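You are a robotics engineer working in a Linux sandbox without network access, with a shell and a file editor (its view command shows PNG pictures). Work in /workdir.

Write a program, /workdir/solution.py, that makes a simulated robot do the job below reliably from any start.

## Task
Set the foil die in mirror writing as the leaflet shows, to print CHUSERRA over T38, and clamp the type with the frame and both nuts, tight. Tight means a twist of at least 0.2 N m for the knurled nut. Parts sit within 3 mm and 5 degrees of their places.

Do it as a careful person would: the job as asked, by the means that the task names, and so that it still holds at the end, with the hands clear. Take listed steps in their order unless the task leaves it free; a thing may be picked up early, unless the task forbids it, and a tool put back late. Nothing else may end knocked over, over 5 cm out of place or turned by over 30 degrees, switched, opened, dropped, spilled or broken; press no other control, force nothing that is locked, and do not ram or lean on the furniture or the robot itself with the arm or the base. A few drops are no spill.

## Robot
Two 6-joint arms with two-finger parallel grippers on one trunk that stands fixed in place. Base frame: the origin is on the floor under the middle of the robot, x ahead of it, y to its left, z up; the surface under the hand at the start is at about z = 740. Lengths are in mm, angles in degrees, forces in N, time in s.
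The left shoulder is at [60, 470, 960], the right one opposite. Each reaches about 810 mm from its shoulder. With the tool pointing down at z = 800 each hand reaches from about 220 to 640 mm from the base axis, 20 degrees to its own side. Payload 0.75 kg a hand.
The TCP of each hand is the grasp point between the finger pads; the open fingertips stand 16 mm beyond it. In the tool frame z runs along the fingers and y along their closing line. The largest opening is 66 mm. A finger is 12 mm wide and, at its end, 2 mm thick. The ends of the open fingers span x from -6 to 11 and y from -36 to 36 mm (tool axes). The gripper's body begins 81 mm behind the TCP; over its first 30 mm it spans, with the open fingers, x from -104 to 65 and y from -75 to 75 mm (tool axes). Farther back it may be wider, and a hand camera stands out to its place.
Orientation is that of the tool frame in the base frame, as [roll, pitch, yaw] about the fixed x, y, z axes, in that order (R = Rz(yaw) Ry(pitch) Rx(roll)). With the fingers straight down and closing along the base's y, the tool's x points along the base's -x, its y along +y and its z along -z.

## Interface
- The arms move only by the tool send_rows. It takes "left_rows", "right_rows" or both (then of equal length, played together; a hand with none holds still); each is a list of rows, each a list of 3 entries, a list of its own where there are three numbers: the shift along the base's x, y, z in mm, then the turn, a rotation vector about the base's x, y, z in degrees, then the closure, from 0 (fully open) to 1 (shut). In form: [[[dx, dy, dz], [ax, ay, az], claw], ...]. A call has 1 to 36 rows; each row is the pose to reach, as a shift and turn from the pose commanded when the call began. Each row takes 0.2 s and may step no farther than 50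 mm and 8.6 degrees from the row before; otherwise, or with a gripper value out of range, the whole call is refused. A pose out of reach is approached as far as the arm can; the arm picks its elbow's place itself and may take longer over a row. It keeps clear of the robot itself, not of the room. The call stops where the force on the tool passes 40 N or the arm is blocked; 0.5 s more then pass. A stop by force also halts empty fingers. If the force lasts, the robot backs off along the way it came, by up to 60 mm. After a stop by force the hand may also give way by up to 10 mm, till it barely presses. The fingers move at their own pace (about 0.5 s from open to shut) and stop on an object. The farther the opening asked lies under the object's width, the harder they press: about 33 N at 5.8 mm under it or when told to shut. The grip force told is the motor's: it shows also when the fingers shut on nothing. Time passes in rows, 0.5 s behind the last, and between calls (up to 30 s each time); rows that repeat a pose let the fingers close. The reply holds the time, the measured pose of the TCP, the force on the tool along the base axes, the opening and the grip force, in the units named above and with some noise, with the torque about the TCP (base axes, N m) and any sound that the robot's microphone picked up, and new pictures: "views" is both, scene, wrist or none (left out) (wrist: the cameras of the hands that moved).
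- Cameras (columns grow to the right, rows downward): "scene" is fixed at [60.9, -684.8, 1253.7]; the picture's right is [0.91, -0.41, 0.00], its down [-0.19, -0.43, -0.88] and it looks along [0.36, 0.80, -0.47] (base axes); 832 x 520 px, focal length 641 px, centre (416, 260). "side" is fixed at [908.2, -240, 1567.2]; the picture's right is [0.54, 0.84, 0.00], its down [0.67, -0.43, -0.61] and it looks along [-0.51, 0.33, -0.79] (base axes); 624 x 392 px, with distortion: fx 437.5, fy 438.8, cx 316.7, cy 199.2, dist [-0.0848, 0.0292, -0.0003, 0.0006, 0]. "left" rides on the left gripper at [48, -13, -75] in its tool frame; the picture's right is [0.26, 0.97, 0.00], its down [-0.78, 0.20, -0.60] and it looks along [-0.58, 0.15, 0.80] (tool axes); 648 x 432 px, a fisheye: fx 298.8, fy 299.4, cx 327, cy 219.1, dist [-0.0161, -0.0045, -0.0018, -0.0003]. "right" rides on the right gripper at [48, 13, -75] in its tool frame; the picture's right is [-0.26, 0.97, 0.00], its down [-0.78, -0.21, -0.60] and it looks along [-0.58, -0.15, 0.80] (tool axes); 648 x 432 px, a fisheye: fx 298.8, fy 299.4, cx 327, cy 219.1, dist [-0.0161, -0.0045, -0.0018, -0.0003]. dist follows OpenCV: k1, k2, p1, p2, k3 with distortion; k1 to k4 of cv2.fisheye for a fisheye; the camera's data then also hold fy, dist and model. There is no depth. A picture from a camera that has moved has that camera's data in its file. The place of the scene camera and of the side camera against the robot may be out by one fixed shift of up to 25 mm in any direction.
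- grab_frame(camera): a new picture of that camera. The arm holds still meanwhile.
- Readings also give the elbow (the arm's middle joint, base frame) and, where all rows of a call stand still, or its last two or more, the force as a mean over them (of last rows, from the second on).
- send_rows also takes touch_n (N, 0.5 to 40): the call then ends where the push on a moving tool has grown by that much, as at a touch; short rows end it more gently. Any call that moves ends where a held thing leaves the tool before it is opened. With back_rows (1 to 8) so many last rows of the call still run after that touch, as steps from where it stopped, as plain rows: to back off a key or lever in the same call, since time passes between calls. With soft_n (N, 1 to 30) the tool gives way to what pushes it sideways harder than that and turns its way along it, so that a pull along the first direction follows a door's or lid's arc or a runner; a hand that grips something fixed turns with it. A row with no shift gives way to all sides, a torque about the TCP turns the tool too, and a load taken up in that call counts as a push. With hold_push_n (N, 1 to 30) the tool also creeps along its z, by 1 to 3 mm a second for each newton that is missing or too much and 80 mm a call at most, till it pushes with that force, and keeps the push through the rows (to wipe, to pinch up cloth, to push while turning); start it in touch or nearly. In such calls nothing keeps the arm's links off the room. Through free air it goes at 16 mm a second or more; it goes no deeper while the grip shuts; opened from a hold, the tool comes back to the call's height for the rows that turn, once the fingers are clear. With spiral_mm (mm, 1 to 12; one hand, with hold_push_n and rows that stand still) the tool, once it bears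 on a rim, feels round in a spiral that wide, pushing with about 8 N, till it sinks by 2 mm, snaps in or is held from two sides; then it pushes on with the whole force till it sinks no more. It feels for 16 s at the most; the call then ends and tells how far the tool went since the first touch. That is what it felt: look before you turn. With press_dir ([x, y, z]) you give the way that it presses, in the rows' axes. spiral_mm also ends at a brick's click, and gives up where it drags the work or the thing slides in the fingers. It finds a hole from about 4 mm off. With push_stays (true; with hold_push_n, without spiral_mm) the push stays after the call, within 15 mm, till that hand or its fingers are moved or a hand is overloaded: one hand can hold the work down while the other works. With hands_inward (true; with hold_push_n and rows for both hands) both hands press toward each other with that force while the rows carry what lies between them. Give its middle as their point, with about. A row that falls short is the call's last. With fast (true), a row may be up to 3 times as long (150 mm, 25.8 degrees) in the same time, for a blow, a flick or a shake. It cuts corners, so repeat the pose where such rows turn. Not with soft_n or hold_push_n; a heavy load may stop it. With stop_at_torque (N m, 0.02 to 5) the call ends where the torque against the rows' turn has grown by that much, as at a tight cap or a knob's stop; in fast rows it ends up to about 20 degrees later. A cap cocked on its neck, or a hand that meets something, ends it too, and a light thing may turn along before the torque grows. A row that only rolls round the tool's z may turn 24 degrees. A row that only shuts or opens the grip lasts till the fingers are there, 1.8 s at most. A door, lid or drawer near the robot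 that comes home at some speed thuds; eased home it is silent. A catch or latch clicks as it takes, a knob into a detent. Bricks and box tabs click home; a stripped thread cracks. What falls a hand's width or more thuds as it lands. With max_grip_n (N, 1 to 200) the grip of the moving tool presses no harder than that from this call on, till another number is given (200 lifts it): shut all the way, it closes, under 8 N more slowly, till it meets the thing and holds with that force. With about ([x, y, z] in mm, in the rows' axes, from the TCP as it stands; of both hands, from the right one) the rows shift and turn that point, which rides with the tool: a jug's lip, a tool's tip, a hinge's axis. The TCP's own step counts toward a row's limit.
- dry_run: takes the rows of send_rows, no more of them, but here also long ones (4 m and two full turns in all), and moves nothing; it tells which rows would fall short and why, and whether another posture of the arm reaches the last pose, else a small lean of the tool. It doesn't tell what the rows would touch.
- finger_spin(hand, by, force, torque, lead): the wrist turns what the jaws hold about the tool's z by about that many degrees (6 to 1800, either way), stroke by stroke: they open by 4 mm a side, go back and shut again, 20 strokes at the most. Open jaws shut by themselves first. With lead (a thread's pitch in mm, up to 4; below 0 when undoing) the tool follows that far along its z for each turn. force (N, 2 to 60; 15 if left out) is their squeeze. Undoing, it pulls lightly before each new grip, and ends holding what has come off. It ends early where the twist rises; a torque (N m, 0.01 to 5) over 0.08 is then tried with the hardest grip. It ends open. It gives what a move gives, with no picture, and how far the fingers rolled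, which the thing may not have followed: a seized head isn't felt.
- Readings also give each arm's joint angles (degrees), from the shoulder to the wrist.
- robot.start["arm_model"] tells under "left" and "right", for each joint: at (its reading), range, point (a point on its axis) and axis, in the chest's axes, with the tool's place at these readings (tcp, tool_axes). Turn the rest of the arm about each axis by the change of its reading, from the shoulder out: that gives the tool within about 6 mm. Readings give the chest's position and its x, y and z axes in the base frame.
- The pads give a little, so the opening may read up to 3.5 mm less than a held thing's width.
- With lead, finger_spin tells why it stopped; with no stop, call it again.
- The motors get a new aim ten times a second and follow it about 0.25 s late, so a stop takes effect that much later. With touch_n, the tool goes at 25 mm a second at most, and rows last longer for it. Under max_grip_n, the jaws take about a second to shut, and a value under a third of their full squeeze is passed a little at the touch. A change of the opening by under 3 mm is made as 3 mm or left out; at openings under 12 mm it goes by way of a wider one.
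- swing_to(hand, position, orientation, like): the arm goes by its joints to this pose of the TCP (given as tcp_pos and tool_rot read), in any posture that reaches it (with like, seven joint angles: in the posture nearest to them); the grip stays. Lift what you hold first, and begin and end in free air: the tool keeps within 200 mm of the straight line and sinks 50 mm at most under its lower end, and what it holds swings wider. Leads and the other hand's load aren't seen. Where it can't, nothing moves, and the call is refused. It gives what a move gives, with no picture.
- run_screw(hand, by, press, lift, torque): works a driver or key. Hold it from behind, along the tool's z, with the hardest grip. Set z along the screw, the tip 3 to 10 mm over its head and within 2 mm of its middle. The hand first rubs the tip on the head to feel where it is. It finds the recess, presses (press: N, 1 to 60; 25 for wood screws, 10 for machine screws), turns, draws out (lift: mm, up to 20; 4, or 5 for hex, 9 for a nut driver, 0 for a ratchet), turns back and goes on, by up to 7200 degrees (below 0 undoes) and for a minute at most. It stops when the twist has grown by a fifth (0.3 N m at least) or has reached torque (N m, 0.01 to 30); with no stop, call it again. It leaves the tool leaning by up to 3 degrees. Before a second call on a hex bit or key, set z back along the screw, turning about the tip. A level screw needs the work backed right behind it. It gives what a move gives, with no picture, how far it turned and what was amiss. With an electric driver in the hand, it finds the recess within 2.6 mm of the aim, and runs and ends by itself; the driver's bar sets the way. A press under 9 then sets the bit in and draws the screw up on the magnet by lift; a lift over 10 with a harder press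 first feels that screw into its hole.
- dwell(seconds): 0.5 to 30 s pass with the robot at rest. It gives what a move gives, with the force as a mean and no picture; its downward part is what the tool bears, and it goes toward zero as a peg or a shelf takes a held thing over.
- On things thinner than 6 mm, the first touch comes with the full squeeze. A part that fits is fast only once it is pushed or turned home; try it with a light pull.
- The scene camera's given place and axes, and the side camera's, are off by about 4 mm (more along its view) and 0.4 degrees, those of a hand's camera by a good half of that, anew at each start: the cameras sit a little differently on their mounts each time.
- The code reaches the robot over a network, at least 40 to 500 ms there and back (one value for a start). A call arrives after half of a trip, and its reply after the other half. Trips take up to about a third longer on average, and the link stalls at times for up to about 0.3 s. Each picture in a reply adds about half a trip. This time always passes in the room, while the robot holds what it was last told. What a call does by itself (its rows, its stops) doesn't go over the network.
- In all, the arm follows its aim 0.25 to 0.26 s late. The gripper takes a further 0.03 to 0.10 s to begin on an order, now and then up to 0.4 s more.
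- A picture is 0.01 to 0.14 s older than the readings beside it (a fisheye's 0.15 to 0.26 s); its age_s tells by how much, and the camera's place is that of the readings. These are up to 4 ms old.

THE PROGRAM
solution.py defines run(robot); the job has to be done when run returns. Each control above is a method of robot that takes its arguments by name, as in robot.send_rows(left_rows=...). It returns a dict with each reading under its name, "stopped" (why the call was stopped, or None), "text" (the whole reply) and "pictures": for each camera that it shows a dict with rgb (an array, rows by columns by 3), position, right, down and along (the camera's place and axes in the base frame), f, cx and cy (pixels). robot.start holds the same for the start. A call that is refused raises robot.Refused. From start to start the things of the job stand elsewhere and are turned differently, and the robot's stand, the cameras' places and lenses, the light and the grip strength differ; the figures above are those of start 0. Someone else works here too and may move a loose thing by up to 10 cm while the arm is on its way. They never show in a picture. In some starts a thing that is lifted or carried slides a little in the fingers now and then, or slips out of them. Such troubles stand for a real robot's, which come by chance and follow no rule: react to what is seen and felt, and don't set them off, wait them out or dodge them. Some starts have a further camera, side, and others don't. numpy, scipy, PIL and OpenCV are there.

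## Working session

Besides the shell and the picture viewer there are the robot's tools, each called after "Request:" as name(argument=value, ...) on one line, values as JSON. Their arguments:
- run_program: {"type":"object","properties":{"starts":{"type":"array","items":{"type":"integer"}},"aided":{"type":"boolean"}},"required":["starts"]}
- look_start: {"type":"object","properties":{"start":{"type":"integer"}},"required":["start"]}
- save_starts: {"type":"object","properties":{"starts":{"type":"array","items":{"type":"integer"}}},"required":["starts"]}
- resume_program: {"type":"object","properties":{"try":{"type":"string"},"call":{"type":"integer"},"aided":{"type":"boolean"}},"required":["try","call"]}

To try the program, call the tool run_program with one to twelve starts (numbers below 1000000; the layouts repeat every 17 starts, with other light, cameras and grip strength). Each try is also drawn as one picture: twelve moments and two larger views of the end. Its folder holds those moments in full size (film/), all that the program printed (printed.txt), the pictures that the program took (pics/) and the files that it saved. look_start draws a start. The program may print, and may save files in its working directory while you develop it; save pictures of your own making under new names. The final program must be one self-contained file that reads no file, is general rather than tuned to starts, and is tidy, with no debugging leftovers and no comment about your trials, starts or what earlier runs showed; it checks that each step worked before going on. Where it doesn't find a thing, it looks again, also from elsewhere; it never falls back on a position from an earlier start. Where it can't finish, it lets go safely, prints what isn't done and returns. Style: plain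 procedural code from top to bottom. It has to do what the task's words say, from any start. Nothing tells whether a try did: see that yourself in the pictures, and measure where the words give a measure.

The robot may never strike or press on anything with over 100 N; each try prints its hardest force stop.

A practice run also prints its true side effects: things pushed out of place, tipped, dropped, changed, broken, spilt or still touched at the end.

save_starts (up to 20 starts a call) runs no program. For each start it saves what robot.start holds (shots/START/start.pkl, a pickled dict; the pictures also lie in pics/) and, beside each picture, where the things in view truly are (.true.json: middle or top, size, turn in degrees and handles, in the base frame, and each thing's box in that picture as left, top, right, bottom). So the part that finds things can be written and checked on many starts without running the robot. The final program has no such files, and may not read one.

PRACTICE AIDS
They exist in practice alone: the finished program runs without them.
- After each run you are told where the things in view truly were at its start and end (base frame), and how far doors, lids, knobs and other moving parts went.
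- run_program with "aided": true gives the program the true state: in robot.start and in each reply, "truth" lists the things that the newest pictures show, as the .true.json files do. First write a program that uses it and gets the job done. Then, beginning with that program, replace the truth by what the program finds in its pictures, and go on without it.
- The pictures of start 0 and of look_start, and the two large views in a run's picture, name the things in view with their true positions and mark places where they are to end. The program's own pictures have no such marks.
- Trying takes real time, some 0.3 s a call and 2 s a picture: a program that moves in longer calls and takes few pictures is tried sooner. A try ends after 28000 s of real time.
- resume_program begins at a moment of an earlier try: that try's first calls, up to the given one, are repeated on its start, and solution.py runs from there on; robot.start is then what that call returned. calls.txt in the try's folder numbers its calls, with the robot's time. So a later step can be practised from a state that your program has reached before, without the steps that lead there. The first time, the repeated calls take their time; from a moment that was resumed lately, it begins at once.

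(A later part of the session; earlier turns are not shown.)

```bash
cd /workdir && cat p/55_find.py p/60_calibrate.py
```

```text
# ---------------------------------------------------------------- finding the things

LEVEL = [0.01, 0.01, 6, 3, 3, 0.01]
FREE = [5, 5, 6, 3, 3, 2]


def place(thing):
    """The middle of a thing."""
    return thing.pose[:3, 3] + thing.pose[:3, 2] * {"type": 13, "nut": 5}.get(thing.kind, 0)


def near(thing, distance):
    return [other for other in S.things if other is not thing and norm(place(other) - place(thing)) < distance]


def of_kind(*kinds):
    return [thing for thing in S.things if thing.kind in kinds]


def loose(*kinds):
    return [thing for thing in of_kind(*kinds) if not thing.seat]


def riders(thing):
    """What sits in the holder goes with it."""
    return [other for other in S.things if other.seat and thing.kind == "holder"]


def set_pose(thing, pose):
    for rider in riders(thing):
        rider.pose = pose @ inverse(thing.pose) @ rider.pose
    thing.pose = pose


def ground(points, without=()):
    """The height of the table, mat or plate under some points."""
    height = np.full(points.shape[:-1], TABLE)
    for thing in [S.mat] + [plate for plate in of_kind("holder", "frame") if plate not in without]:
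        corner = thing.shape.points.max(0) - [1.5, 1.5, 0]
        within = (np.abs(apply(inverse(thing.pose), points)[..., :2]) < corner[:2]).all(-1)
        height = np.where(within, np.maximum(height, thing.pose[2, 3] + corner[2]), height)
    return height


def rested(poses, points):
    """The poses raised or lowered until the lowest of some points is on the ground."""
    points = apply(poses, points)
    return shift(0, 0, (ground(points) - points[..., 2]).max(-1)) @ poses


def top_view(views, channel, height, step):
    """The mean of a channel over all views, on a level grid round the mat; also the grid and how well it is seen."""
    x, y = np.meshgrid(np.arange(-156, 250, step), np.arange(-460, 460, step))
    points = apply(S.mat.pose, np.dstack([x, y, np.full(x.shape, height - MAT)]))
    total, weights = np.zeros(x.shape), np.full(x.shape, 1e-6)
    for view in views:
        spots, sight = project(view, points), view.pose[:3, 3] - points
        weight = sample(view.clear, spots) * unit(sight)[..., 2] ** 2 * np.minimum(230 / norm(sight), 1) ** 2
        total, weights = total + weight * sample(getattr(view, channel), spots), weights + weight
    return np.float32(total / weights), points, weights


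def views_of(views, spot, count, blockers=()):
    """The nearest views that show the surroundings of a spot."""
    corners = spot + np.stack(grid([-11, 11], [-11, 11], [-4, 9]), 1)
    shown = []
    for view in views:
        eye = view.pose[:3, 3]
        free = sample(view.clear, project(view, corners)) > 0.99
        for blocker in blockers:
            free &= ~hidden(eye, corners, blocker)
        if free.sum() >= 6 and norm(eye - spot) < 340:
            shown.append(view)
    return sorted(shown, key=lambda view: norm(view.pose[:3, 3] - spot))[:count]


def refit(thing, views, spread, reaches=(5, 3, 2, 2), **options):
    """Moves a thing onto its edges in the views. Tells the share of its edge points that agree."""
    parts = [thing] + [rider for rider in riders(thing) if rider.kind == "frame"]
    motion, share = fit(views, parts, spread, reaches, [other for other in near(thing, 150) if other not in parts], **options)
    set_pose(thing, motion @ thing.pose)
    return share


def refit_from(poses, thing, views, spread, reaches=(5, 3, 2, 2), favour=0.0, **options):
    """Refits a thing from each of some poses and keeps the best outcome, with some favour for the first."""
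    trials = []
    for pose in poses:
        set_pose(thing, pose)
        share = refit(thing, views, spread, reaches, **options)
        trials.append((share + (0 if trials else favour), share, thing.pose))
    _, share, pose = best_of(trials)
    set_pose(thing, pose)
    return share


def slid(thing, view, spot, twist):
    """The pose that suits a view best, for a plate that may have slid a little and turned about a spot."""
    x, y, yaw = grid(*[np.arange(-span, span + 0.1, 1.25) for span in (10, 10, twist)])
    motions = shift(spot[0] + x, spot[1] + y, 0) @ turn(Z, yaw) @ shift(-spot[0], -spot[1], 0)
    return scan(view, [thing] + riders(thing), [view.arm.load] if view.arm.load else [], motions) @ thing.pose


def steel_patches(views, plate, height):
    """Poses of the holder or the frame, at a height, on the three steel patches that are most like it."""
    length, width, top = plate.shape.points.max(0)
    steel, points, weights = top_view(views, "steel", height + top, 3)
    steel *= np.minimum(weights * 3, 1).astype(np.float32) * (ground(points, [plate] + riders(plate)) <= height)
    x, y = np.meshgrid(*[np.arange(-36, 37) * 3] * 2)
    candidates, poses = [], []
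    for yaw in range(0, 180, 4):
        along, across = np.abs(np.moveaxis(np.dstack([x, y]) @ turn(Z, yaw)[:2, :2], -1, 0))
        pattern = np.where((along < length) & (across < width), 1, np.where((along < length + 12) & (across < width + 12), -0.8, 0))
        pattern[(plate.kind == "frame" or bool(riders(plate))) & (along < 60) & (np.abs(across - ROW_Y) < 9)] = 0
        match = cv2.filter2D(steel, -1, np.float32(pattern), borderType=cv2.BORDER_CONSTANT)
        candidates.append((match.max(), yaw, points.reshape(-1, 3)[match.argmax()]))
    for _, yaw, spot in sorted(candidates, key=lambda candidate: -candidate[0]):
        if all(norm(spot[:2] - pose[:2, 3]) > 25 for pose in poses):
            poses.append(shift(*spot[:2], height) @ turn(Z, yaw + heading(S.mat.pose)))
    return poses[:3]


def find_plate(views, plate, height=MAT):
    """Moves the holder or the frame to the steel patch whose edges suit it best. Tells whether any does."""
    spread, found = LEVEL if plate.kind == "holder" else FREE, [(0.5, False, plate.pose)]
    facing = plate.pose[:3, 0] * bool(riders(plate))
    for pose in steel_patches(views, plate, height):
        shown = views_of(views, pose[:3, 3] + 10 * UP, 4)
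        for end in (0, 180) if shown else ():
            set_pose(plate, pose @ turn(Z, end))
            starts = [plate.pose, slid(plate, shown[0], pose[:3, 3], 5)]
            refit_from(starts, plate, shown, spread, (10, 7, 5, 3))
            found.append((refit(plate, shown, spread) + 0.04 * plate.pose[:3, 0] @ facing, True, plate.pose))
    _, there, pose = best_of(found)
    set_pose(plate, pose)
    return there


def mark_solids(view):
    """Rates each pixel from -1 to 1 as part of a type or nut: it is brass, or it hides the mat. Black and white say little."""
    rows, columns = np.indices(view.brass.shape)[:, 1::3, 1::3]
    floor, low, high = (ground(at_height(view, np.dstack([columns, rows]), height)) for height in (MAT, MAT + 10, MAT + HOLDER_TOP))
    mat = cv2.erode(np.uint8((floor == MAT) & (low <= MAT) & (high <= MAT)), np.ones((3, 3)))
    mat = cv2.resize(mat, view.brass.shape[::-1], interpolation=cv2.INTER_NEAREST) > 0
    unsure = np.where(view.bright < 75, 0, np.where(view.bright > 235, -0.4, -1))
    off_mat = cv2.morphologyEx(np.float32(np.maximum(view.brass, unsure)), cv2.MORPH_CLOSE, cv2.getStructuringElement(cv2.MORPH_ELLIPSE, (9, 9)))
    view.solid = np.float16(np.where(mat, np.maximum(view.brass, np.clip((-view.blue - 0.26) / 0.1, -1, 1)), off_mat) * view.clear)


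def brass_covered(views, kind, poses):
    """For each pose, the area of brass that a type or nut would cover in the views, less the area of anything else."""
    points, normals = apply(poses, SKINS[kind][:, :3]), SKINS[kind][:, 3:] @ np.swapaxes(poses[..., :3, :3], -1, -2)
    covered = whole = 0
    for view in views:
        area = np.maximum(np.sum(normals * unit(view.pose[:3, 3] - poses[..., None, :3, 3]), -1), 0)
        covered, whole = covered + np.sum(area * sample(view.solid, project(view, points)), -1), whole + area.sum(-1)
    return covered / len(views), covered / whole


def find_body(views, spot, further_views):
    """The type or nut, standing, lying or leaning on the mat's edge, that suits the brass at a spot best."""
    local = apply(inverse(S.mat.pose), spot[None])[0]
    beyond = np.abs(local[:2]) - MAT_SIZE / 2
    outward = S.mat.pose[:3, beyond.argmax()] * np.sign(local[beyond.argmax()])
    leaning = nudged(np.eye(4), np.r_[np.cross([0, 0, 1], outward) * 28, 0, 0, 0])
    yaws = turn(Z, np.arange(0, 360, 20))
    postures = [("type", yaws[:9], 0), ("type", yaws @ turn(Y, 90), 0), ("type", yaws @ turn(X, 102.5), 0),
                ("nut", yaws[:1], 0), ("nut", yaws[:9] @ turn(X, 90), 0)]
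    if abs(beyond.max() - 4) < 22:
        postures += [("type", leaning @ yaws[:9], 1), ("nut", leaning[None], 1)]
    chance, found = np.random.default_rng(0), []
    for kind, turns, tipped in postures:
        shape = TYPE_SHAPES[None] if kind == "type" else NUT_SHAPE
        middle = shift(0, 0, 13 if kind == "type" else 5)
        x, y = grid(np.arange(-9, 10, 4.5), np.arange(-9, 10, 4.5))
        poses = (shift(spot[0] + x, spot[1] + y, spot[2])[:, None] @ turns).reshape(-1, 4, 4)
        for size in (1, 0.7, 0.5, 0.3, 0):
            trials = rested(poses @ inverse(middle), shape.points[::3])
            areas, shares = brass_covered(views, kind, trials)
            order = np.lexsort((-areas, tipped * (lean(trials) < 18)))
            poses = np.repeat(poses[order[:6]], 20, 0)
            steps = chance.normal(0, size, (len(poses), 5)) * [6 * tipped, 6 * tipped, 9, 2, 2] * (np.arange(len(poses)) % 20 > 0)[:, None]
            poses[:, :3, :3] = Rotation.from_rotvec(steps[:, :3], degrees=True).as_matrix() @ poses[:, :3, :3]
            poses[:, :2, 3] += steps[:, 3:]
        body = Record(kind=kind, shape=shape, pose=trials[order[0]], glyph=None, seat=None, examined=False, tipped=tipped, cover=shares[order[0]])
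        found.append((areas[order[0]], body))
    found = sorted(found, key=lambda entry: -entry[0])
    rivals = []
    for area, body in found:
        if area > 0.8 * found[0][0] and found[0][1].cover > 0.45:
            settle(body, views)
            if body.kind == "type":
                read_face(body, further_views)
            rivals.append((area / 1000 + settle(body, views) + 0.1 * bool(body.glyph) - 0.04 * body.tipped, body))
    return best_of(rivals, (0, None))[1]


def levelled(pose, height):
    return shift(pose[0, 3], pose[1, 3], height) @ turn(Z, heading(pose))


def settle(body, views):
    """Refines the pose of a type or nut that stands or lies still. The mat's edge tips it clearly or not at all."""
    if body.tipped and lean(body.pose) < 15:
        body.tipped, body.pose = False, levelled(body.pose, ground(place(body)[None])[0])
    return refit(body, views[:3], FREE if body.tipped else [0.01, 0.01, 8, 3, 3, 0.2], (4, 3, 2, 2), pivot=place(body))


def match_face(body, view, glyphs, reach=12):
    """The glyph that a type's face shows best: how well, by how much better than the next, which, and the type's pose."""
    x, y = np.meshgrid(np.arange(0.125 - reach, reach, 0.25), -np.arange(0.125 - reach, reach, 0.25))
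    scores = {}
    for yaw in (-8, -6, -4, -2, 0, 2, 4, 6, 8):
        pose = body.pose @ turn(Z, yaw)
        points = apply(pose, np.dstack([x, y, np.full(x.shape, TYPE_HEIGHT)]))
        face = sample(view.rgb, project(view, points))[..., :2].mean(2)
        for glyph in glyphs:
            for flip in (0, 2):
                _, score, _, (column, row) = cv2.minMaxLoc(cv2.matchTemplate(face, np.rot90(GLYPHS[glyph], flip).copy(), cv2.TM_CCOEFF_NORMED))
                if score > scores.get((glyph, flip), [-1])[0]:
                    height, width = GLYPHS[glyph].shape
                    middle = shift((column + width / 2) / 4 - reach, reach - (row + height / 2) / 4, 0)
                    scores[glyph, flip] = score, pose @ middle @ turn(Z, 90 * flip)
    (glyph, _), (score, pose) = max(scores.items(), key=lambda entry: entry[1][0])
    return score, score - max([entry[0] for (other, _), entry in scores.items() if other != glyph], default=0), glyph, pose


def read_face(body, views):
    """Names a type by its face, if the views show that clearly."""
    top = apply(body.pose, np.array([[0, 0, TYPE_HEIGHT]]))[0]
    clarity = lambda view: unit(view.pose[:3, 3] - top) @ body.pose[:3, 2] / norm(view.pose[:3, 3] - top)
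    facing = [view for view in views_of(views, top - [0, 0, 3], 9) if unit(view.pose[:3, 3] - top) @ body.pose[:3, 2] > 0.55]
    readings = [match_face(body, view, WIDTHS) for view in sorted(facing, key=clarity)[-2:]]
    score, lead, glyph, pose = best_of(readings, (0, 0, None, None))
    if score > 0.8 and lead > 0.03:
        body.glyph, body.shape, body.pose = glyph, TYPE_SHAPES[glyph], pose


def brass_spots(views):
    """Places where all views agree that there is brass, the clearest first."""
    spots, fixtures = [], chart_heights(fixed_solids())
    for height in (TABLE + 7, MAT + 7, MAT + 20, MAT + 31):
        brass, points, weights = top_view(views, "solid", height, 2)
        brass = np.minimum(brass, top_view(views, "brass", height, 2)[0] + 0.9)
        brass = cv2.GaussianBlur(brass * (weights > 0.1) - np.float32(weights <= 0.1), (0, 0), 2)
        possible = (np.abs(height - 15 - ground(points)) < 15) & (mapped(fixtures, points) < height)
        peaks = (brass == cv2.dilate(brass, np.ones((9, 9)))) & (brass > 0.3) & possible
        spots += zip(brass[peaks], points[peaks])
    return [spot for _, spot in sorted(spots, key=lambda entry: -entry[0])]


def explained(spot, views):
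    """Whether the brass seen at a spot belongs to things that are known."""
    bodies = of_kind("type", "nut")
    behind = [any(norm(np.cross(place(body) - spot, unit(view.pose[:3, 3] - spot))) < 15 for body in bodies) for view in views]
    return all(behind) or any(norm((place(body) - spot)[:2]) < 17 for body in bodies)


def find_bodies(views, wanted=lambda spot: True):
    """Adds the types and nuts that the views show and that are not yet known, and gives them."""
    count = len(S.things)
    for view in views:
        mark_solids(view)
    for spot in filter(wanted, brass_spots(views)):
        shown = views_of(views, spot, 4, of_kind("holder") if ground(spot[None])[0] <= MAT else ())
        body = None if not shown or explained(spot, shown) else find_body(shown, spot, views)
        if body and not [other for other in near(body, 13) if other.kind in ("type", "nut")]:
            S.things.append(body)
    return S.things[count:]


# ---------------------------------------------------------------- the mat and the arms' errors

# The ways in which an arm may be off, each at its likely size: six joints, the shoulder's place, two tilts of the camera.
ERROR_MODES = np.diag([0.35, 0.25, 0.3, 2.5, 1.5, 2.5, 2, 1.6, 1.6, 0.15, 0.15])
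ERROR_MODES[3, 0], ERROR_MODES[4, 6] = -0.75, 5.5
FINGER_EDGES = np.array([[(6.5, 0.2, 16.4), (-1.9, 0.2, 16.4)], [(8, 3.2, 16.4), (16.3, 19.7, -24)], [(-1.9, 0.2, 16.4), (-20.8, 5.4, -37)]])


def find_mat_roughly(views):
    """The place of the rectangle that covers the most blue and the least else."""
    x, y = np.meshgrid(np.arange(100, 900, 8.0), np.arange(-640, 640, 8.0), indexing="ij")
    votes = np.zeros(x.shape, np.float32)
    for view in views:
        points = np.dstack([x, y, np.full(x.shape, MAT)])
        blue = np.where((view.blue > -0.13) & (view.bright > 30), 1, -0.6).astype(np.float32)
        votes += sample(blue * view.clear, project(view, points)) * unit(view.pose[:3, 3] - points)[..., 2] ** 2
    best = cv2.boxFilter(votes, -1, tuple((MAT_SIZE[::-1] / 8).astype(int)), borderType=cv2.BORDER_CONSTANT).argmax()
    return shift(x.flat[best], y.flat[best], MAT)


def mat_rim(view):
    """Sight lines, in the camera's axes, to points where the blue mat meets the table."""
    mask = cv2.morphologyEx(((view.blue > -0.16) & (view.bright > 15)).astype(np.uint8), cv2.MORPH_OPEN, np.ones((5, 5)))
    spots, normals = [np.zeros((0, 2))], [np.zeros((0, 2))]
    for contour in cv2.findContours(mask, cv2.RETR_EXTERNAL, cv2.CHAIN_APPROX_NONE)[0]:
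        if cv2.contourArea(contour) > 1500:
            path = contour[:, 0].astype(float)
            along = unit(np.roll(path, -4, 0) - np.roll(path, 4, 0))
            spots.append(path[::5])
            normals.append(along[::5, ::-1] * [-1, 1])
    spots, normals = np.concatenate(spots), np.concatenate(normals)
    steps = np.arange(-3, 5.1, 0.5)
    across = spots[:, None] + normals[:, None] * steps[:, None]
    grey = sample(light(view), across) @ [0.3, 0.6, 0.1]
    good = ((sample(view.clear, across).min(1) > 0.99) & (grey[:, -1] > 2.5 * grey[:, 0]) & (sample(view.blue, across[:, 0]) > -0.1)
            & (sample(view.blue, across[:, -1]) < -0.28) & (sample(view.steel, across[:, -1]) < 0))
    share = np.clip((grey - grey[:, :1]) / np.maximum(grey[:, -1:] - grey[:, :1], 0.01), 0, 1)
    offset = steps[-1] + 0.25 - share.sum(1) * 0.5
    return rays(view, (spots + normals * offset[:, None])[good]) @ view.pose[:3, :3]


def rim_misses(camera, sights, mat):
    """By how many milliradians the sight lines miss the mat's outline."""
    local = inverse(mat) @ camera
    ray = np.einsum("...ij,...j->...i", local[..., :3, :3], sights)
    drop = np.maximum(-ray[:, 2], 0.15)
    misses = []
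    for height in (0, TABLE - MAT):
        spot = local[..., :2, 3] + ray[:, :2] * ((local[..., 2, 3] - height) / drop)[:, None]
        misses.append((np.abs(spot) - MAT_SIZE / 2).max(1))
    return np.minimum(*misses) * 1000 * drop**1.5 / local[..., 2, 3]


def set_errors(values):
    for arm, own in zip(S.arms, values.reshape(2, -1) @ ERROR_MODES):
        arm.error = own[:9]
        arm.mount = nudged(shift(0, 0, 16), np.r_[own[9:], 0, 0, 0, 0]) @ shift(0, 0, -16) @ arm.plain_mount


def cameras(views):
    return np.concatenate([true_pose(arm, np.array([view.q for view in views if view.arm is arm])) @ arm.mount for arm in S.arms])


def calibrate_roughly(views):
    """Finds the mat's pose and the arms' errors from the mat's rim. The views come sorted by arm."""
    start, rims = S.mat.pose, [mat_rim(view) for view in views]

    def misses(values, scale):
        S.mat.pose = start @ shift(values[0], values[1], 0) @ turn(Z, values[2])
        set_errors(values[3:])
        miss = rim_misses(np.repeat(cameras(views), [len(rim) for rim in rims], 0), np.concatenate(rims), S.mat.pose) / scale
        return np.r_[np.sign(miss) * np.sqrt(np.log1p(miss**2)) / 2, values[2] / 3, values[3:]]

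    values = np.zeros(3 + 2 * len(ERROR_MODES))
    for scale in (60, 20, 8, 4):
        values = least_squares(misses, values, args=(scale,), x_scale="jac", max_nfev=12).x
    misses(values, 1)
    S.errors = values[3:]


def calibrate(views):
    """Refines the arms' errors together with the places of the mat and the known things. The views come sorted by arm."""
    count, things = len(S.errors), [S.mat] + S.things
    for reach in (4, 3, 2, 2):
        trials = []
        for values in S.errors + np.r_[np.eye(count) / 100, np.zeros((1, count))]:
            set_errors(values)
            trials.append(cameras(views))
        effects = np.array([difference(trial, trials[-1]) * 100 for trial in trials[:-1]])
        normal = np.diag(np.r_[np.ones(count), np.full(3 * len(things), 0.02)])
        pull = np.r_[-S.errors, np.zeros(3 * len(things))]
        for view, pose, effect in zip(views, trials[-1], effects.swapaxes(0, 1)):
            view.pose, rows = pose, []
            for index, thing in enumerate(things):
                points, misses, slopes, weights = edge_misses(view, thing, S.things, reach)
                row = np.zeros((len(points), len(pull) + 2))
                row[:, :count] = -np.c_[np.radians(np.cross(points - pose[:3, 3], slopes)), slopes] @ effect.T
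                row[:, count + 3 * index:][:, :3] = np.c_[np.radians(np.cross(points - thing.pose[:3, 3], slopes))[:, 2], slopes[:, :2]]
                row[:, -2:] = np.c_[misses, weights / (1 + (misses * 3 / reach) ** 2) / reach**2]
                rows.append(row)
            slopes, misses, trust = np.split(np.concatenate(rows), [-2, -1], 1)
            normal += slopes.T @ (slopes * trust)
            pull += (slopes * trust * misses).sum(0)
        step = np.linalg.solve(normal, pull)
        S.errors = S.errors + step[:count]
        for thing, (spin, x, y) in zip(things, step[count:].reshape(-1, 3)):
            thing.pose = nudged(thing.pose, np.array([0, 0, spin, x, y, 0]))
    set_errors(S.errors)
    for view, pose in zip(views, cameras(views)):
        view.pose = pose


def fit_mount(arm, views):
    """Finds how the camera sits on the hand, from the open fingers' outline in the mean of many pictures."""
    view = Record(**vars(views[0]))
    view.pose, view.clear = arm.mount, np.ones_like(view.clear)
    view.rgb = np.uint8(np.rint(np.mean([one.rgb for one in views], 0, np.float32)))
    shape = new_shape(on_both_fingers(FINGER_EDGES, WIDEST), [], 1.5)
    spots = project(view, shape.points)
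    normals = unit(project(view, shape.points + shape.along) - spots)[:, ::-1] * [-2, 2]
    shifts = np.stack(grid(*[np.arange(-9, 9.1)] * 3), 1)
    spots, shade = project(view, shape.points + shifts[:, None]), np.sqrt(light(view).mean(-1))
    best = np.abs(sample(shade, spots + normals) - sample(shade, spots - normals)).sum(1).argmax()
    fingers = Record(shape=shape, pose=shift(*shifts[best]))
    motion, _ = fit([view], [fingers], [0.1, 0.1, 0.1, 2, 2, 2], (4, 2, 2), pivot=arm.mount[:3, 3])
    arm.mount = arm.plain_mount = inverse(motion @ fingers.pose) @ arm.mount
```

```bash
cd /workdir && cat p/62_room.py p/65_plan.py p/70_look.py
```

```text
# ---------------------------------------------------------------- keeping clear of things

CELL = 1.5
# Room left for the brush, the sandals and the leaflet behind the mat: middle, yaw, half length and width, height.
BEHIND_MAT = [(179, -48, -82, 75, 24, 42), (189, -308, -87, 128, 45, 78), (330, -330, 0, 90, 170, 80), (400, 30, 0, 142, 200, 250)]
ROBOT_MOUNT = [(190, -700, 700, 852), (175, 350, 590, 1000), (175, -590, -350, 1000)]  # front edge, sides, top
FINGER_POINTS = np.array([(x, y, z) for z in (16.4, 13, 9, 4, -2, -10) for y in (1.8 - 0.1 * z, 9.7 - 0.41 * z)
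                          for x in np.linspace(0.355 * z - 7.7, 9.8 - 0.2 * z, 3 if z > 5 else 4)])
KNUCKLE_POINTS = np.array([(x, 9.7 - 0.41 * z, z) for z in (-20, -34, -50) for x in (0.355 * z - 7.7, 0, 9.8 - 0.3 * z)])
BODY_POINTS = np.array([(x, y, z) for x, across, z in ((65, 22, -78), (45, 30, -72), (22, 75, -81), (-22, 75, -81), (-50, 22, -81),
                                                       (-75, 22, -83), (-104, 22, -90), (-90, 22, -125), (50, 30, -130),
                                                       (-30, 30, -165), (30, 30, -165), (-30, 30, -215), (30, 30, -215))
                        for y in np.linspace(-across, across, across // 9 + 1)])


def corners(thing):
    """The eight corners of each box of a thing."""
    return apply(thing.pose, thing.shape.boxes[:, np.stack(grid([0, 1], [0, 1], [0, 1]), 1), [0, 1, 2]])


def cells(points):
    return (points[..., :2] + [0, 750]) / CELL


def mapped(chart, points):
    column, row = np.moveaxis(np.rint(cells(points)).astype(int), -1, 0)
    return chart[np.clip(row, 0, len(chart) - 1), np.clip(column, 0, chart.shape[1] - 1)]


def chart_heights(solids):
    heights = np.full((1000, 660), TABLE, np.float32)
    for solid in sorted(solids, key=lambda solid: solid[:, 2].max()):
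        cv2.fillConvexPoly(heights, cv2.convexHull(np.int32(cells(solid) * 8)), solid[:, 2].max(), shift=3)
    return heights


def fixed_solids():
    """The tops of the robot's mount and of the things behind the mat."""
    return [rectangle(*size)[:, 0] for size in ROBOT_MOUNT] + [
        apply(S.mat.pose @ shift(x, y, TABLE - MAT) @ turn(Z, yaw), rectangle(length, -width, width, height)[:, 0])
        for x, y, yaw, length, width, height in BEHIND_MAT]


def room_without(*things):
    """Charts of the heights of all other things, widened by three margins, and of the distance from them on the mat."""
    solids = [solid for thing in [S.mat] + S.things if thing not in things for solid in corners(thing)]
    heights = chart_heights(solids + fixed_solids())
    tight, roomy, wide = (cv2.dilate(heights, cv2.getStructuringElement(cv2.MORPH_ELLIPSE, (size, size))) for size in (3, 7, 15))
    free = (np.abs(heights - MAT) < 1) & (chart_heights(S.reserved) == TABLE)
    return Record(tight=tight, roomy=roomy, wide=wide, gap=cv2.distanceTransform(np.uint8(free), cv2.DIST_L2, 5) * CELL)


def headroom(chart, tools, points):
    """How far the lowest of some points of the hand stays above what is under it."""
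    points = apply(tools, points)
    return (points[..., 2] - mapped(chart, points)).min(-1)


def spread(points, widths):
    """Points of a finger on both fingers, for jaws of any array of openings."""
    both = np.concatenate([points, points * [1, -1, 1]])
    return both + np.sign(both * [0, 1, 0]) * np.asarray(widths)[..., None, None] / 2


def effort(arm, tools, widths, room):
    """How awkward tool poses are for an arm; infinite where it cannot get there or the hand would hit something."""
    tilt, span = 180 - lean(tools), norm(wrist(arm, tools) - arm.error[6:])
    cost = np.where((tilt < 56) & (span < REACH), (tilt / 30) ** 2 + (np.maximum(span - 550, 0) / 30) ** 2, np.inf)
    which = np.isfinite(cost)
    _, shoulder, elbow, roll, pitch, spin = np.abs(joints_for(arm, tools[which]).T)
    usable = (shoulder < 66) & (elbow < 160) & (roll < 100) & (pitch > 20) & (pitch < 116) & (spin < 163)
    cost[which] += np.where(usable, (spin / 170) ** 4 + np.maximum(35 - pitch, 0) / 15, np.inf)
    which = np.isfinite(cost)
    tools, widths = tools[which], np.broadcast_to(widths, cost.shape)[which]
    fingers, knuckles = spread(FINGER_POINTS, widths), spread(KNUCKLE_POINTS, widths)
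    tight, roomy, wide = np.inf, headroom(room.roomy, tools, fingers), np.inf
    for way_in in (tools, tools @ shift(0, 0, -18)):
        tight = np.minimum(tight, headroom(room.tight, way_in, fingers))
        wide = np.min(np.broadcast_arrays(wide, headroom(room.wide, way_in, BODY_POINTS), headroom(room.roomy, way_in, knuckles)), 0)
    cost[which] += np.where((tight > 0.7) & (wide > 5), np.clip(2.5 - tight, 0, 2) / 2 + (roomy < 0.7) + np.maximum(15 - wide, 0) / 10, np.inf)
    return cost


def clearance(arm, tools, room):
    """How far the hand and its load stay above everything."""
    points = [spread(FINGER_POINTS, opening(arm)), spread(KNUCKLE_POINTS, opening(arm)), BODY_POINTS]
    if arm.load:
        points.append(apply(arm.hold, arm.load.shape.points[::5]))
    return headroom(room.wide, tools, np.concatenate(points))


def raised(arm, pose, height):
    return within_reach(arm, shift(0, 0, max(height - pose[2, 3], 0)) @ pose, REACH + 8)


def travel(arm, pose, **options):
    """Goes up, across at the lowest height that is clear, and down to a tool pose. The other arm first makes way."""
    for other in S.arms:
        if other is not arm:
            park(other)
    if arm.astray:
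        anchor(arm, arm.goal)
    room = room_without(arm.load)
    for height in MAT + np.array([85, 110, 140, 180]):
        start, end = raised(arm, arm.goal, height), raised(arm, pose, height)
        across = sweep(arm, start, end)
        if clearance(arm, true_pose(arm, across), room).min() > 14:
            break
    up = [line(arm, arm.goal, start, 12)] if arm.goal[2, 3] < height - 1 else []
    down = [line(arm, end, pose, 12)] if pose[2, 3] < height - 1 else []
    arm.parked = False
    follow(arm, np.concatenate(up + [across] + down), **options)


def parking_pose(arm):
    return shift(330, 450 * arm.side, 950) @ DOWN


def park(arm):
    if not arm.parked:
        travel(arm, parking_pose(arm))
        arm.parked = True


# ---------------------------------------------------------------- choosing grips and places

PAD = np.array([2.3, 0, 14])  # where the finger pads touch, in the tool frame
PLAY = 10.0  # how much wider than a thing the jaws open
REGRIP = 3.0  # the cost of setting a thing down on its way
# Ways to come at a grip when room or reach is short: spun or canted against the faces, or with less play; and their costs.
MAKESHIFTS = ([(0, 0, PLAY, 0), (0, 0, 6, 1.5)] + [(spin, 0, PLAY + 2, abs(spin) / 8) for spin in (-22, -11, 11, 22)]
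              + [(0, cant, PLAY + 2, 2.5) for cant in (-15, 15)])
UPRIGHT = np.eye(4)[None]
ROCKING = np.r_[UPRIGHT, turn(X, np.array([-22, -11, 11, 22])), turn(Y, np.array([-7, 7]))]  # a type let go so comes upright
LYING = np.r_[turn(Y, np.array([-90, 90])), turn(X, np.array([-102.5, 102.5]))]


def grips_on(thing):
    """All ways to hold a thing: the tool's poses in the thing's frame, the widths gripped and the costs.

    An upright type is held off its middle, so that the fingers keep clear of its neighbour in the row.
    """
    if thing.kind == "type":
        ways = [(0, (0, 19) if lying(thing) else (-2, 20.5), 16, 0, 100), (90, (0, 15), WIDTHS.get(thing.glyph, 14), 0, 140)]
        ways += [] if standing(thing) else [(0, (0, 4.5), 24, 100, 150)]
    elif thing.kind == "nut":
        ways = [(yaw, (0, 5), NUT_WIDTH, 0, 90 if lying(thing) else 50) for yaw in range(0, 180, 30)]
    else:
        ways = [(0, (0, 4.2), width, 0, 40) for width in (60, 18.4)]
    grips = [(shift(x, 0, z) @ turn(Z, yaw + end) @ DOWN @ turn(Y, tilt) @ shift(*-PAD - [0, 0, back]), width, back / 4)
             for yaw, (x, z), width, least, most in ways for end in (0, 180)
             for tilt in range(-most, most + 1, 10) if abs(tilt) >= least for back in (0, 2)]
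    return [np.array(column) for column in zip(*grips)]


def askew(tools, spin, cant):
    """Tool poses turned about the pads: spun about the upright, then canted about the tool's x."""
    pads = tools @ shift(*PAD)
    return placed(turn(Z, spin) @ pads, pads[..., :3, 3]) @ turn(X, cant) @ shift(*-PAD)


def efforts(tools, widths, room):
    """The effort of tool poses for the left arm and, behind those along the last axis, for the right arm."""
    return np.concatenate([effort(arm, tools, np.minimum(widths, WIDEST), room) for arm in S.arms], -1)


def place_efforts(places, grips, widths, room):
    """The effort of setting a thing down at each of some places, with each arm and grip."""
    return np.concatenate([efforts(some[:, None] @ grips, widths + PLAY, room) for some in np.array_split(places, len(places) // 50 + 1)])


def easiest(costs, choices):
    """The arm and the choice with the lowest of some efforts."""
    arm, index = divmod(costs.argmin(), len(choices))
    return S.arms[arm], choices[index]


def free_places(thing, postures, step, room):
    """Poses of a thing on free parts of the mat, and their costs."""
    x, y, yaw = grid(np.arange(-96, 97, step), np.arange(-288, 289, step), np.arange(0, 360, 30))
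    postures = shift(0, 0, -apply(postures, thing.shape.points)[..., 2].min(1)) @ postures
    poses = ((S.mat.pose @ shift(x, y, 0) @ turn(Z, yaw))[:, None] @ postures).reshape(-1, 4, 4)
    gap = mapped(room.gap, apply(poses, thing.shape.points[::7])).min(1)
    cost = np.maximum(25 - gap, 0) / 12 + norm(poses[:, :3, 3] - place(thing)) / 500 + lean(poses) % 90 / 12
    return poses[gap > 9], cost[gap > 9]


def standing(thing):
    return lean(thing.pose) < 8


def lying(thing):
    return lean(thing.pose) > 45


def seat_efforts(seat, grips, widths, room):
    """The effort of putting a part into its seat with each arm and grip. The hand had better not lean over a neighbour."""
    cost = efforts(S.holder.pose @ seat.ways[:, :, None] @ grips, widths + PLAY, room).mean(1).min(0)
    leaning = seat.shyness * np.maximum(-grips[:, 0, 2] - 0.1, 0)
    return cost + np.tile(np.where((widths == seat.width) & (lean(grips) > 179 - seat.tilt), leaning, np.inf), 2)


def plan_move(thing, seat, without=()):
    """The next move on the easiest way of a thing into its seat or, with no seat, to a free place, upright; or None."""
    room, seat = room_without(thing, *without), None if lying(thing) else seat
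    grips, widths, extra = grips_on(thing)
    picks = np.array([efforts(askew(thing.pose @ grips, spin, cant), widths + play, room) + np.tile(extra + cost * (widths / 16) ** 2, 2)
                      for spin, cant, play, cost in MAKESHIFTS])
    pick, extra = picks.min(0), np.tile(extra, 2)
    if np.isinf(pick.min()):
        return None
    if seat:
        places, left = np.zeros((0, 4, 4)), np.zeros(0)
        finish = seat_efforts(seat, grips, widths, room)
    else:
        places, left = free_places(thing, ROCKING, 48, room) if lying(thing) else free_places(thing, UPRIGHT, 24, room)
        finish = np.min(place_efforts(places, grips, widths, room) + left[:, None], 0, initial=np.inf)
    to_go = finish
    if (pick + finish).min() > REGRIP + 2:
        stops, costs = free_places(thing, LYING, 48, room) if lying(thing) else free_places(thing, UPRIGHT, 24, room)
        holding = place_efforts(stops, grips, widths, room)
        for _ in range(2):
            onward = costs + REGRIP + (holding + extra + to_go).min(1)
            to_go = np.minimum(finish, np.min(holding + onward[:, None], 0, initial=np.inf))
        places, left = np.r_[places, stops], np.r_[left, onward]
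    best = (pick + to_go).argmin()
    if np.isinf(pick + to_go)[best]:
        return None
    spin, cant, play, _ = MAKESHIFTS[picks[:, best].argmin()]
    arm, index = easiest(pick + to_go, range(len(grips)))
    twist = inverse(thing.pose @ grips[index]) @ askew(thing.pose @ grips[index], spin, cant)
    return Record(arm=arm, grip=grips[index], twist=twist, width=widths[index], jaws=min(widths[index] + play, WIDEST),
                  seat=seat if finish[best] <= to_go[best] else None, places=places, left=left)


def best_place(arm, plan):
    """Of the planned places, the one that suits the way in which the thing now lies in the fingers."""
    room = room_without(arm.load)
    crowded = mapped(room.gap, apply(plan.places, arm.load.shape.points[::7])).min(1) < 9
    for grip in (inverse(arm.hold), plan.grip):
        cost = effort(arm, plan.places @ grip, min(plan.width + PLAY, WIDEST), room) + plan.left + np.where(crowded, np.inf, 0)
        if np.isfinite(cost).any():
            return plan.places[cost.argmin()]
    return None


# ---------------------------------------------------------------- looking around

# Tool poses for the survey, in the mat's frame and for the left arm: place, yaw, tilt.
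SURVEY = [(-70, 270, 200, 0, 0), (-30, 260, 130, 0, 30), (-20, 130, 135, -20, -25), (30, 200, 130, 45, 30), (30, 260, 130, 45, 30),
          (-30, 200, 130, 90, 30), (-30, 80, 130, 90, 30), (30, 20, 130, 90, 30), (30, 140, 130, -135, 30),
          (-30, 260, 130, -135, 30), (30, 260, 130, -90, 30), (0, 290, 135, -90, 10)]


def look(arm, pose, margin=3):
    travel(arm, pose, views="wrist")
    return new_view(arm, margin)


def survey(margin=3):
    """Views of the whole mat and the table round it, first with the left arm, then with the right."""
    views = []
    for arm in S.arms:
        set_jaws(arm, WIDEST)
        for x, y, z, yaw, tilt in SURVEY:
            pose = within_reach(arm, S.mat.pose @ shift(x, y * arm.side, z) @ turn(Z, yaw * arm.side) @ DOWN @ turn(Y, tilt), 565)
            if np.isfinite(effort(arm, pose[None], WIDEST, room_without())[0]):
                with suppress(Mishap):
                    views.append(look(arm, pose, margin))
    return views


def get_bearings():
    """Finds the mat, and from it the errors of the arms and cameras. Gives the views of the survey."""
    views = []
    for arm in S.arms:
        arm.mount = inverse(tool_pose(arm)) @ given_pose(S.reply["pictures"][arm.name])
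        views.append(new_view(arm, 10))
    for arm in S.arms:
        anchor(arm, parking_pose(arm))
    for arm in S.arms:
        follow(arm, sweep(arm, arm.goal, shift(380, 200 * arm.side, 1000) @ DOWN @ turn(Y, 10)), views="wrist")
        views.append(new_view(arm, 10))
        follow(arm, sweep(arm, arm.goal, parking_pose(arm)))
    S.mat = Record(kind="mat", shape=MAT_SHAPE, pose=find_mat_roughly(views))
    views = sorted(views + survey(10), key=lambda view: -view.arm.side)
    for arm in S.arms:
        park(arm)
        fit_mount(arm, [view for view in views if view.arm is arm])
    for view, pose in zip(views, cameras(views)):
        view.pose = pose
        view.clear = clear_of_fingers(view, 4)
    calibrate_roughly(views)
    calibrate(views)
    for arm in S.arms:
        arm.goal = tool_pose(arm)
    return views


def close_views(spot, count):
    """Takes views of a spot one by one, from near by and from different sides, by the arm that gets there best."""
    yaw, tilt, back = grid(np.arange(0, 360, 20), [-35, -20, 0, 15, 30], [75, 115])
    poses = shift(*spot) @ turn(Z, yaw) @ DOWN @ turn(Y, tilt) @ shift(-12, 0, -back)
    costs = efforts(poses, WIDEST, room_without()).reshape(2, -1) + ((tilt - 20) / 25) ** 2 + (back - 75) / 15
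    arm, cost = S.arms[costs.min(1).argmin()], costs[costs.min(1).argmin()]
    eyes = (poses @ arm.mount)[:, :3, 3]
    for _ in range(count if np.isfinite(cost).any() else 0):
        best = cost.argmin()
        yield look(arm, poses[best])
        cost = cost + 12 * np.exp(-(norm(eyes - eyes[best]) / 60) ** 2)


def forget(*things):
    S.things = [thing for thing in S.things if thing not in things]


def around(spot, distance):
    return lambda other: norm((other - spot)[:2]) < distance


def locate(plate, views):
    """Finds the holder or the frame in some views or, failing that, in a new survey. The frame may lie on the studs."""
    heights = [MAT] if plate is S.holder or S.holder not in S.things else [MAT, MAT + STUD_TOP + 1]
    forget(plate)
    for _ in range(3):
        if views and any(find_plate(views, plate, height) for height in heights):
            S.things.append(plate)
            return
        views = survey()
    raise Unfinished("the " + plate.kind + " was not found")


def examine(spot):
    """Finds out anew, from close views, which types and nuts there are at a spot. Tells whether there are any."""
    views = list(close_views(spot, 3))
    forget(*[body for body in loose("type", "nut") if around(spot, 20)(place(body))])
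    found = find_bodies(views, around(spot, 35))
    for body in found:
        body.examined = True
    return bool(found)


def clear_up(views, wanted=lambda spot: True):
    """Finds the types and nuts in some views, then takes a close look at all that stays doubtful. Tells if there were any."""
    count = len(S.things)
    doubtful = [place(body) for body in find_bodies(views, wanted) if not standing(body) or body.kind == "type" and not body.glyph]
    for spot in filter(wanted, brass_spots(views)):
        if not explained(spot, views_of(views, spot, 4)) and not any(map(around(spot, 30), doubtful)):
            doubtful.append(spot)
    for spot in sorted(doubtful, key=lambda spot: spot[1])[:10]:
        examine(spot)
    return len(S.things) > count


def search(spot):
    """Looks over the table from near by, beginning round a spot, until a type or nut turns up that was not known."""
    x, y = grid([-120, 0, 120], np.arange(-360, 361, 120))
    places = apply(S.mat.pose, np.c_[x, y, np.full(len(x), 10)])
    for centre in [spot, *sorted(places, key=lambda other: norm(other - spot))]:
        if clear_up(list(close_views(centre + 40 * UP, 2)), around(centre, 130)):
            return True
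    return False
```

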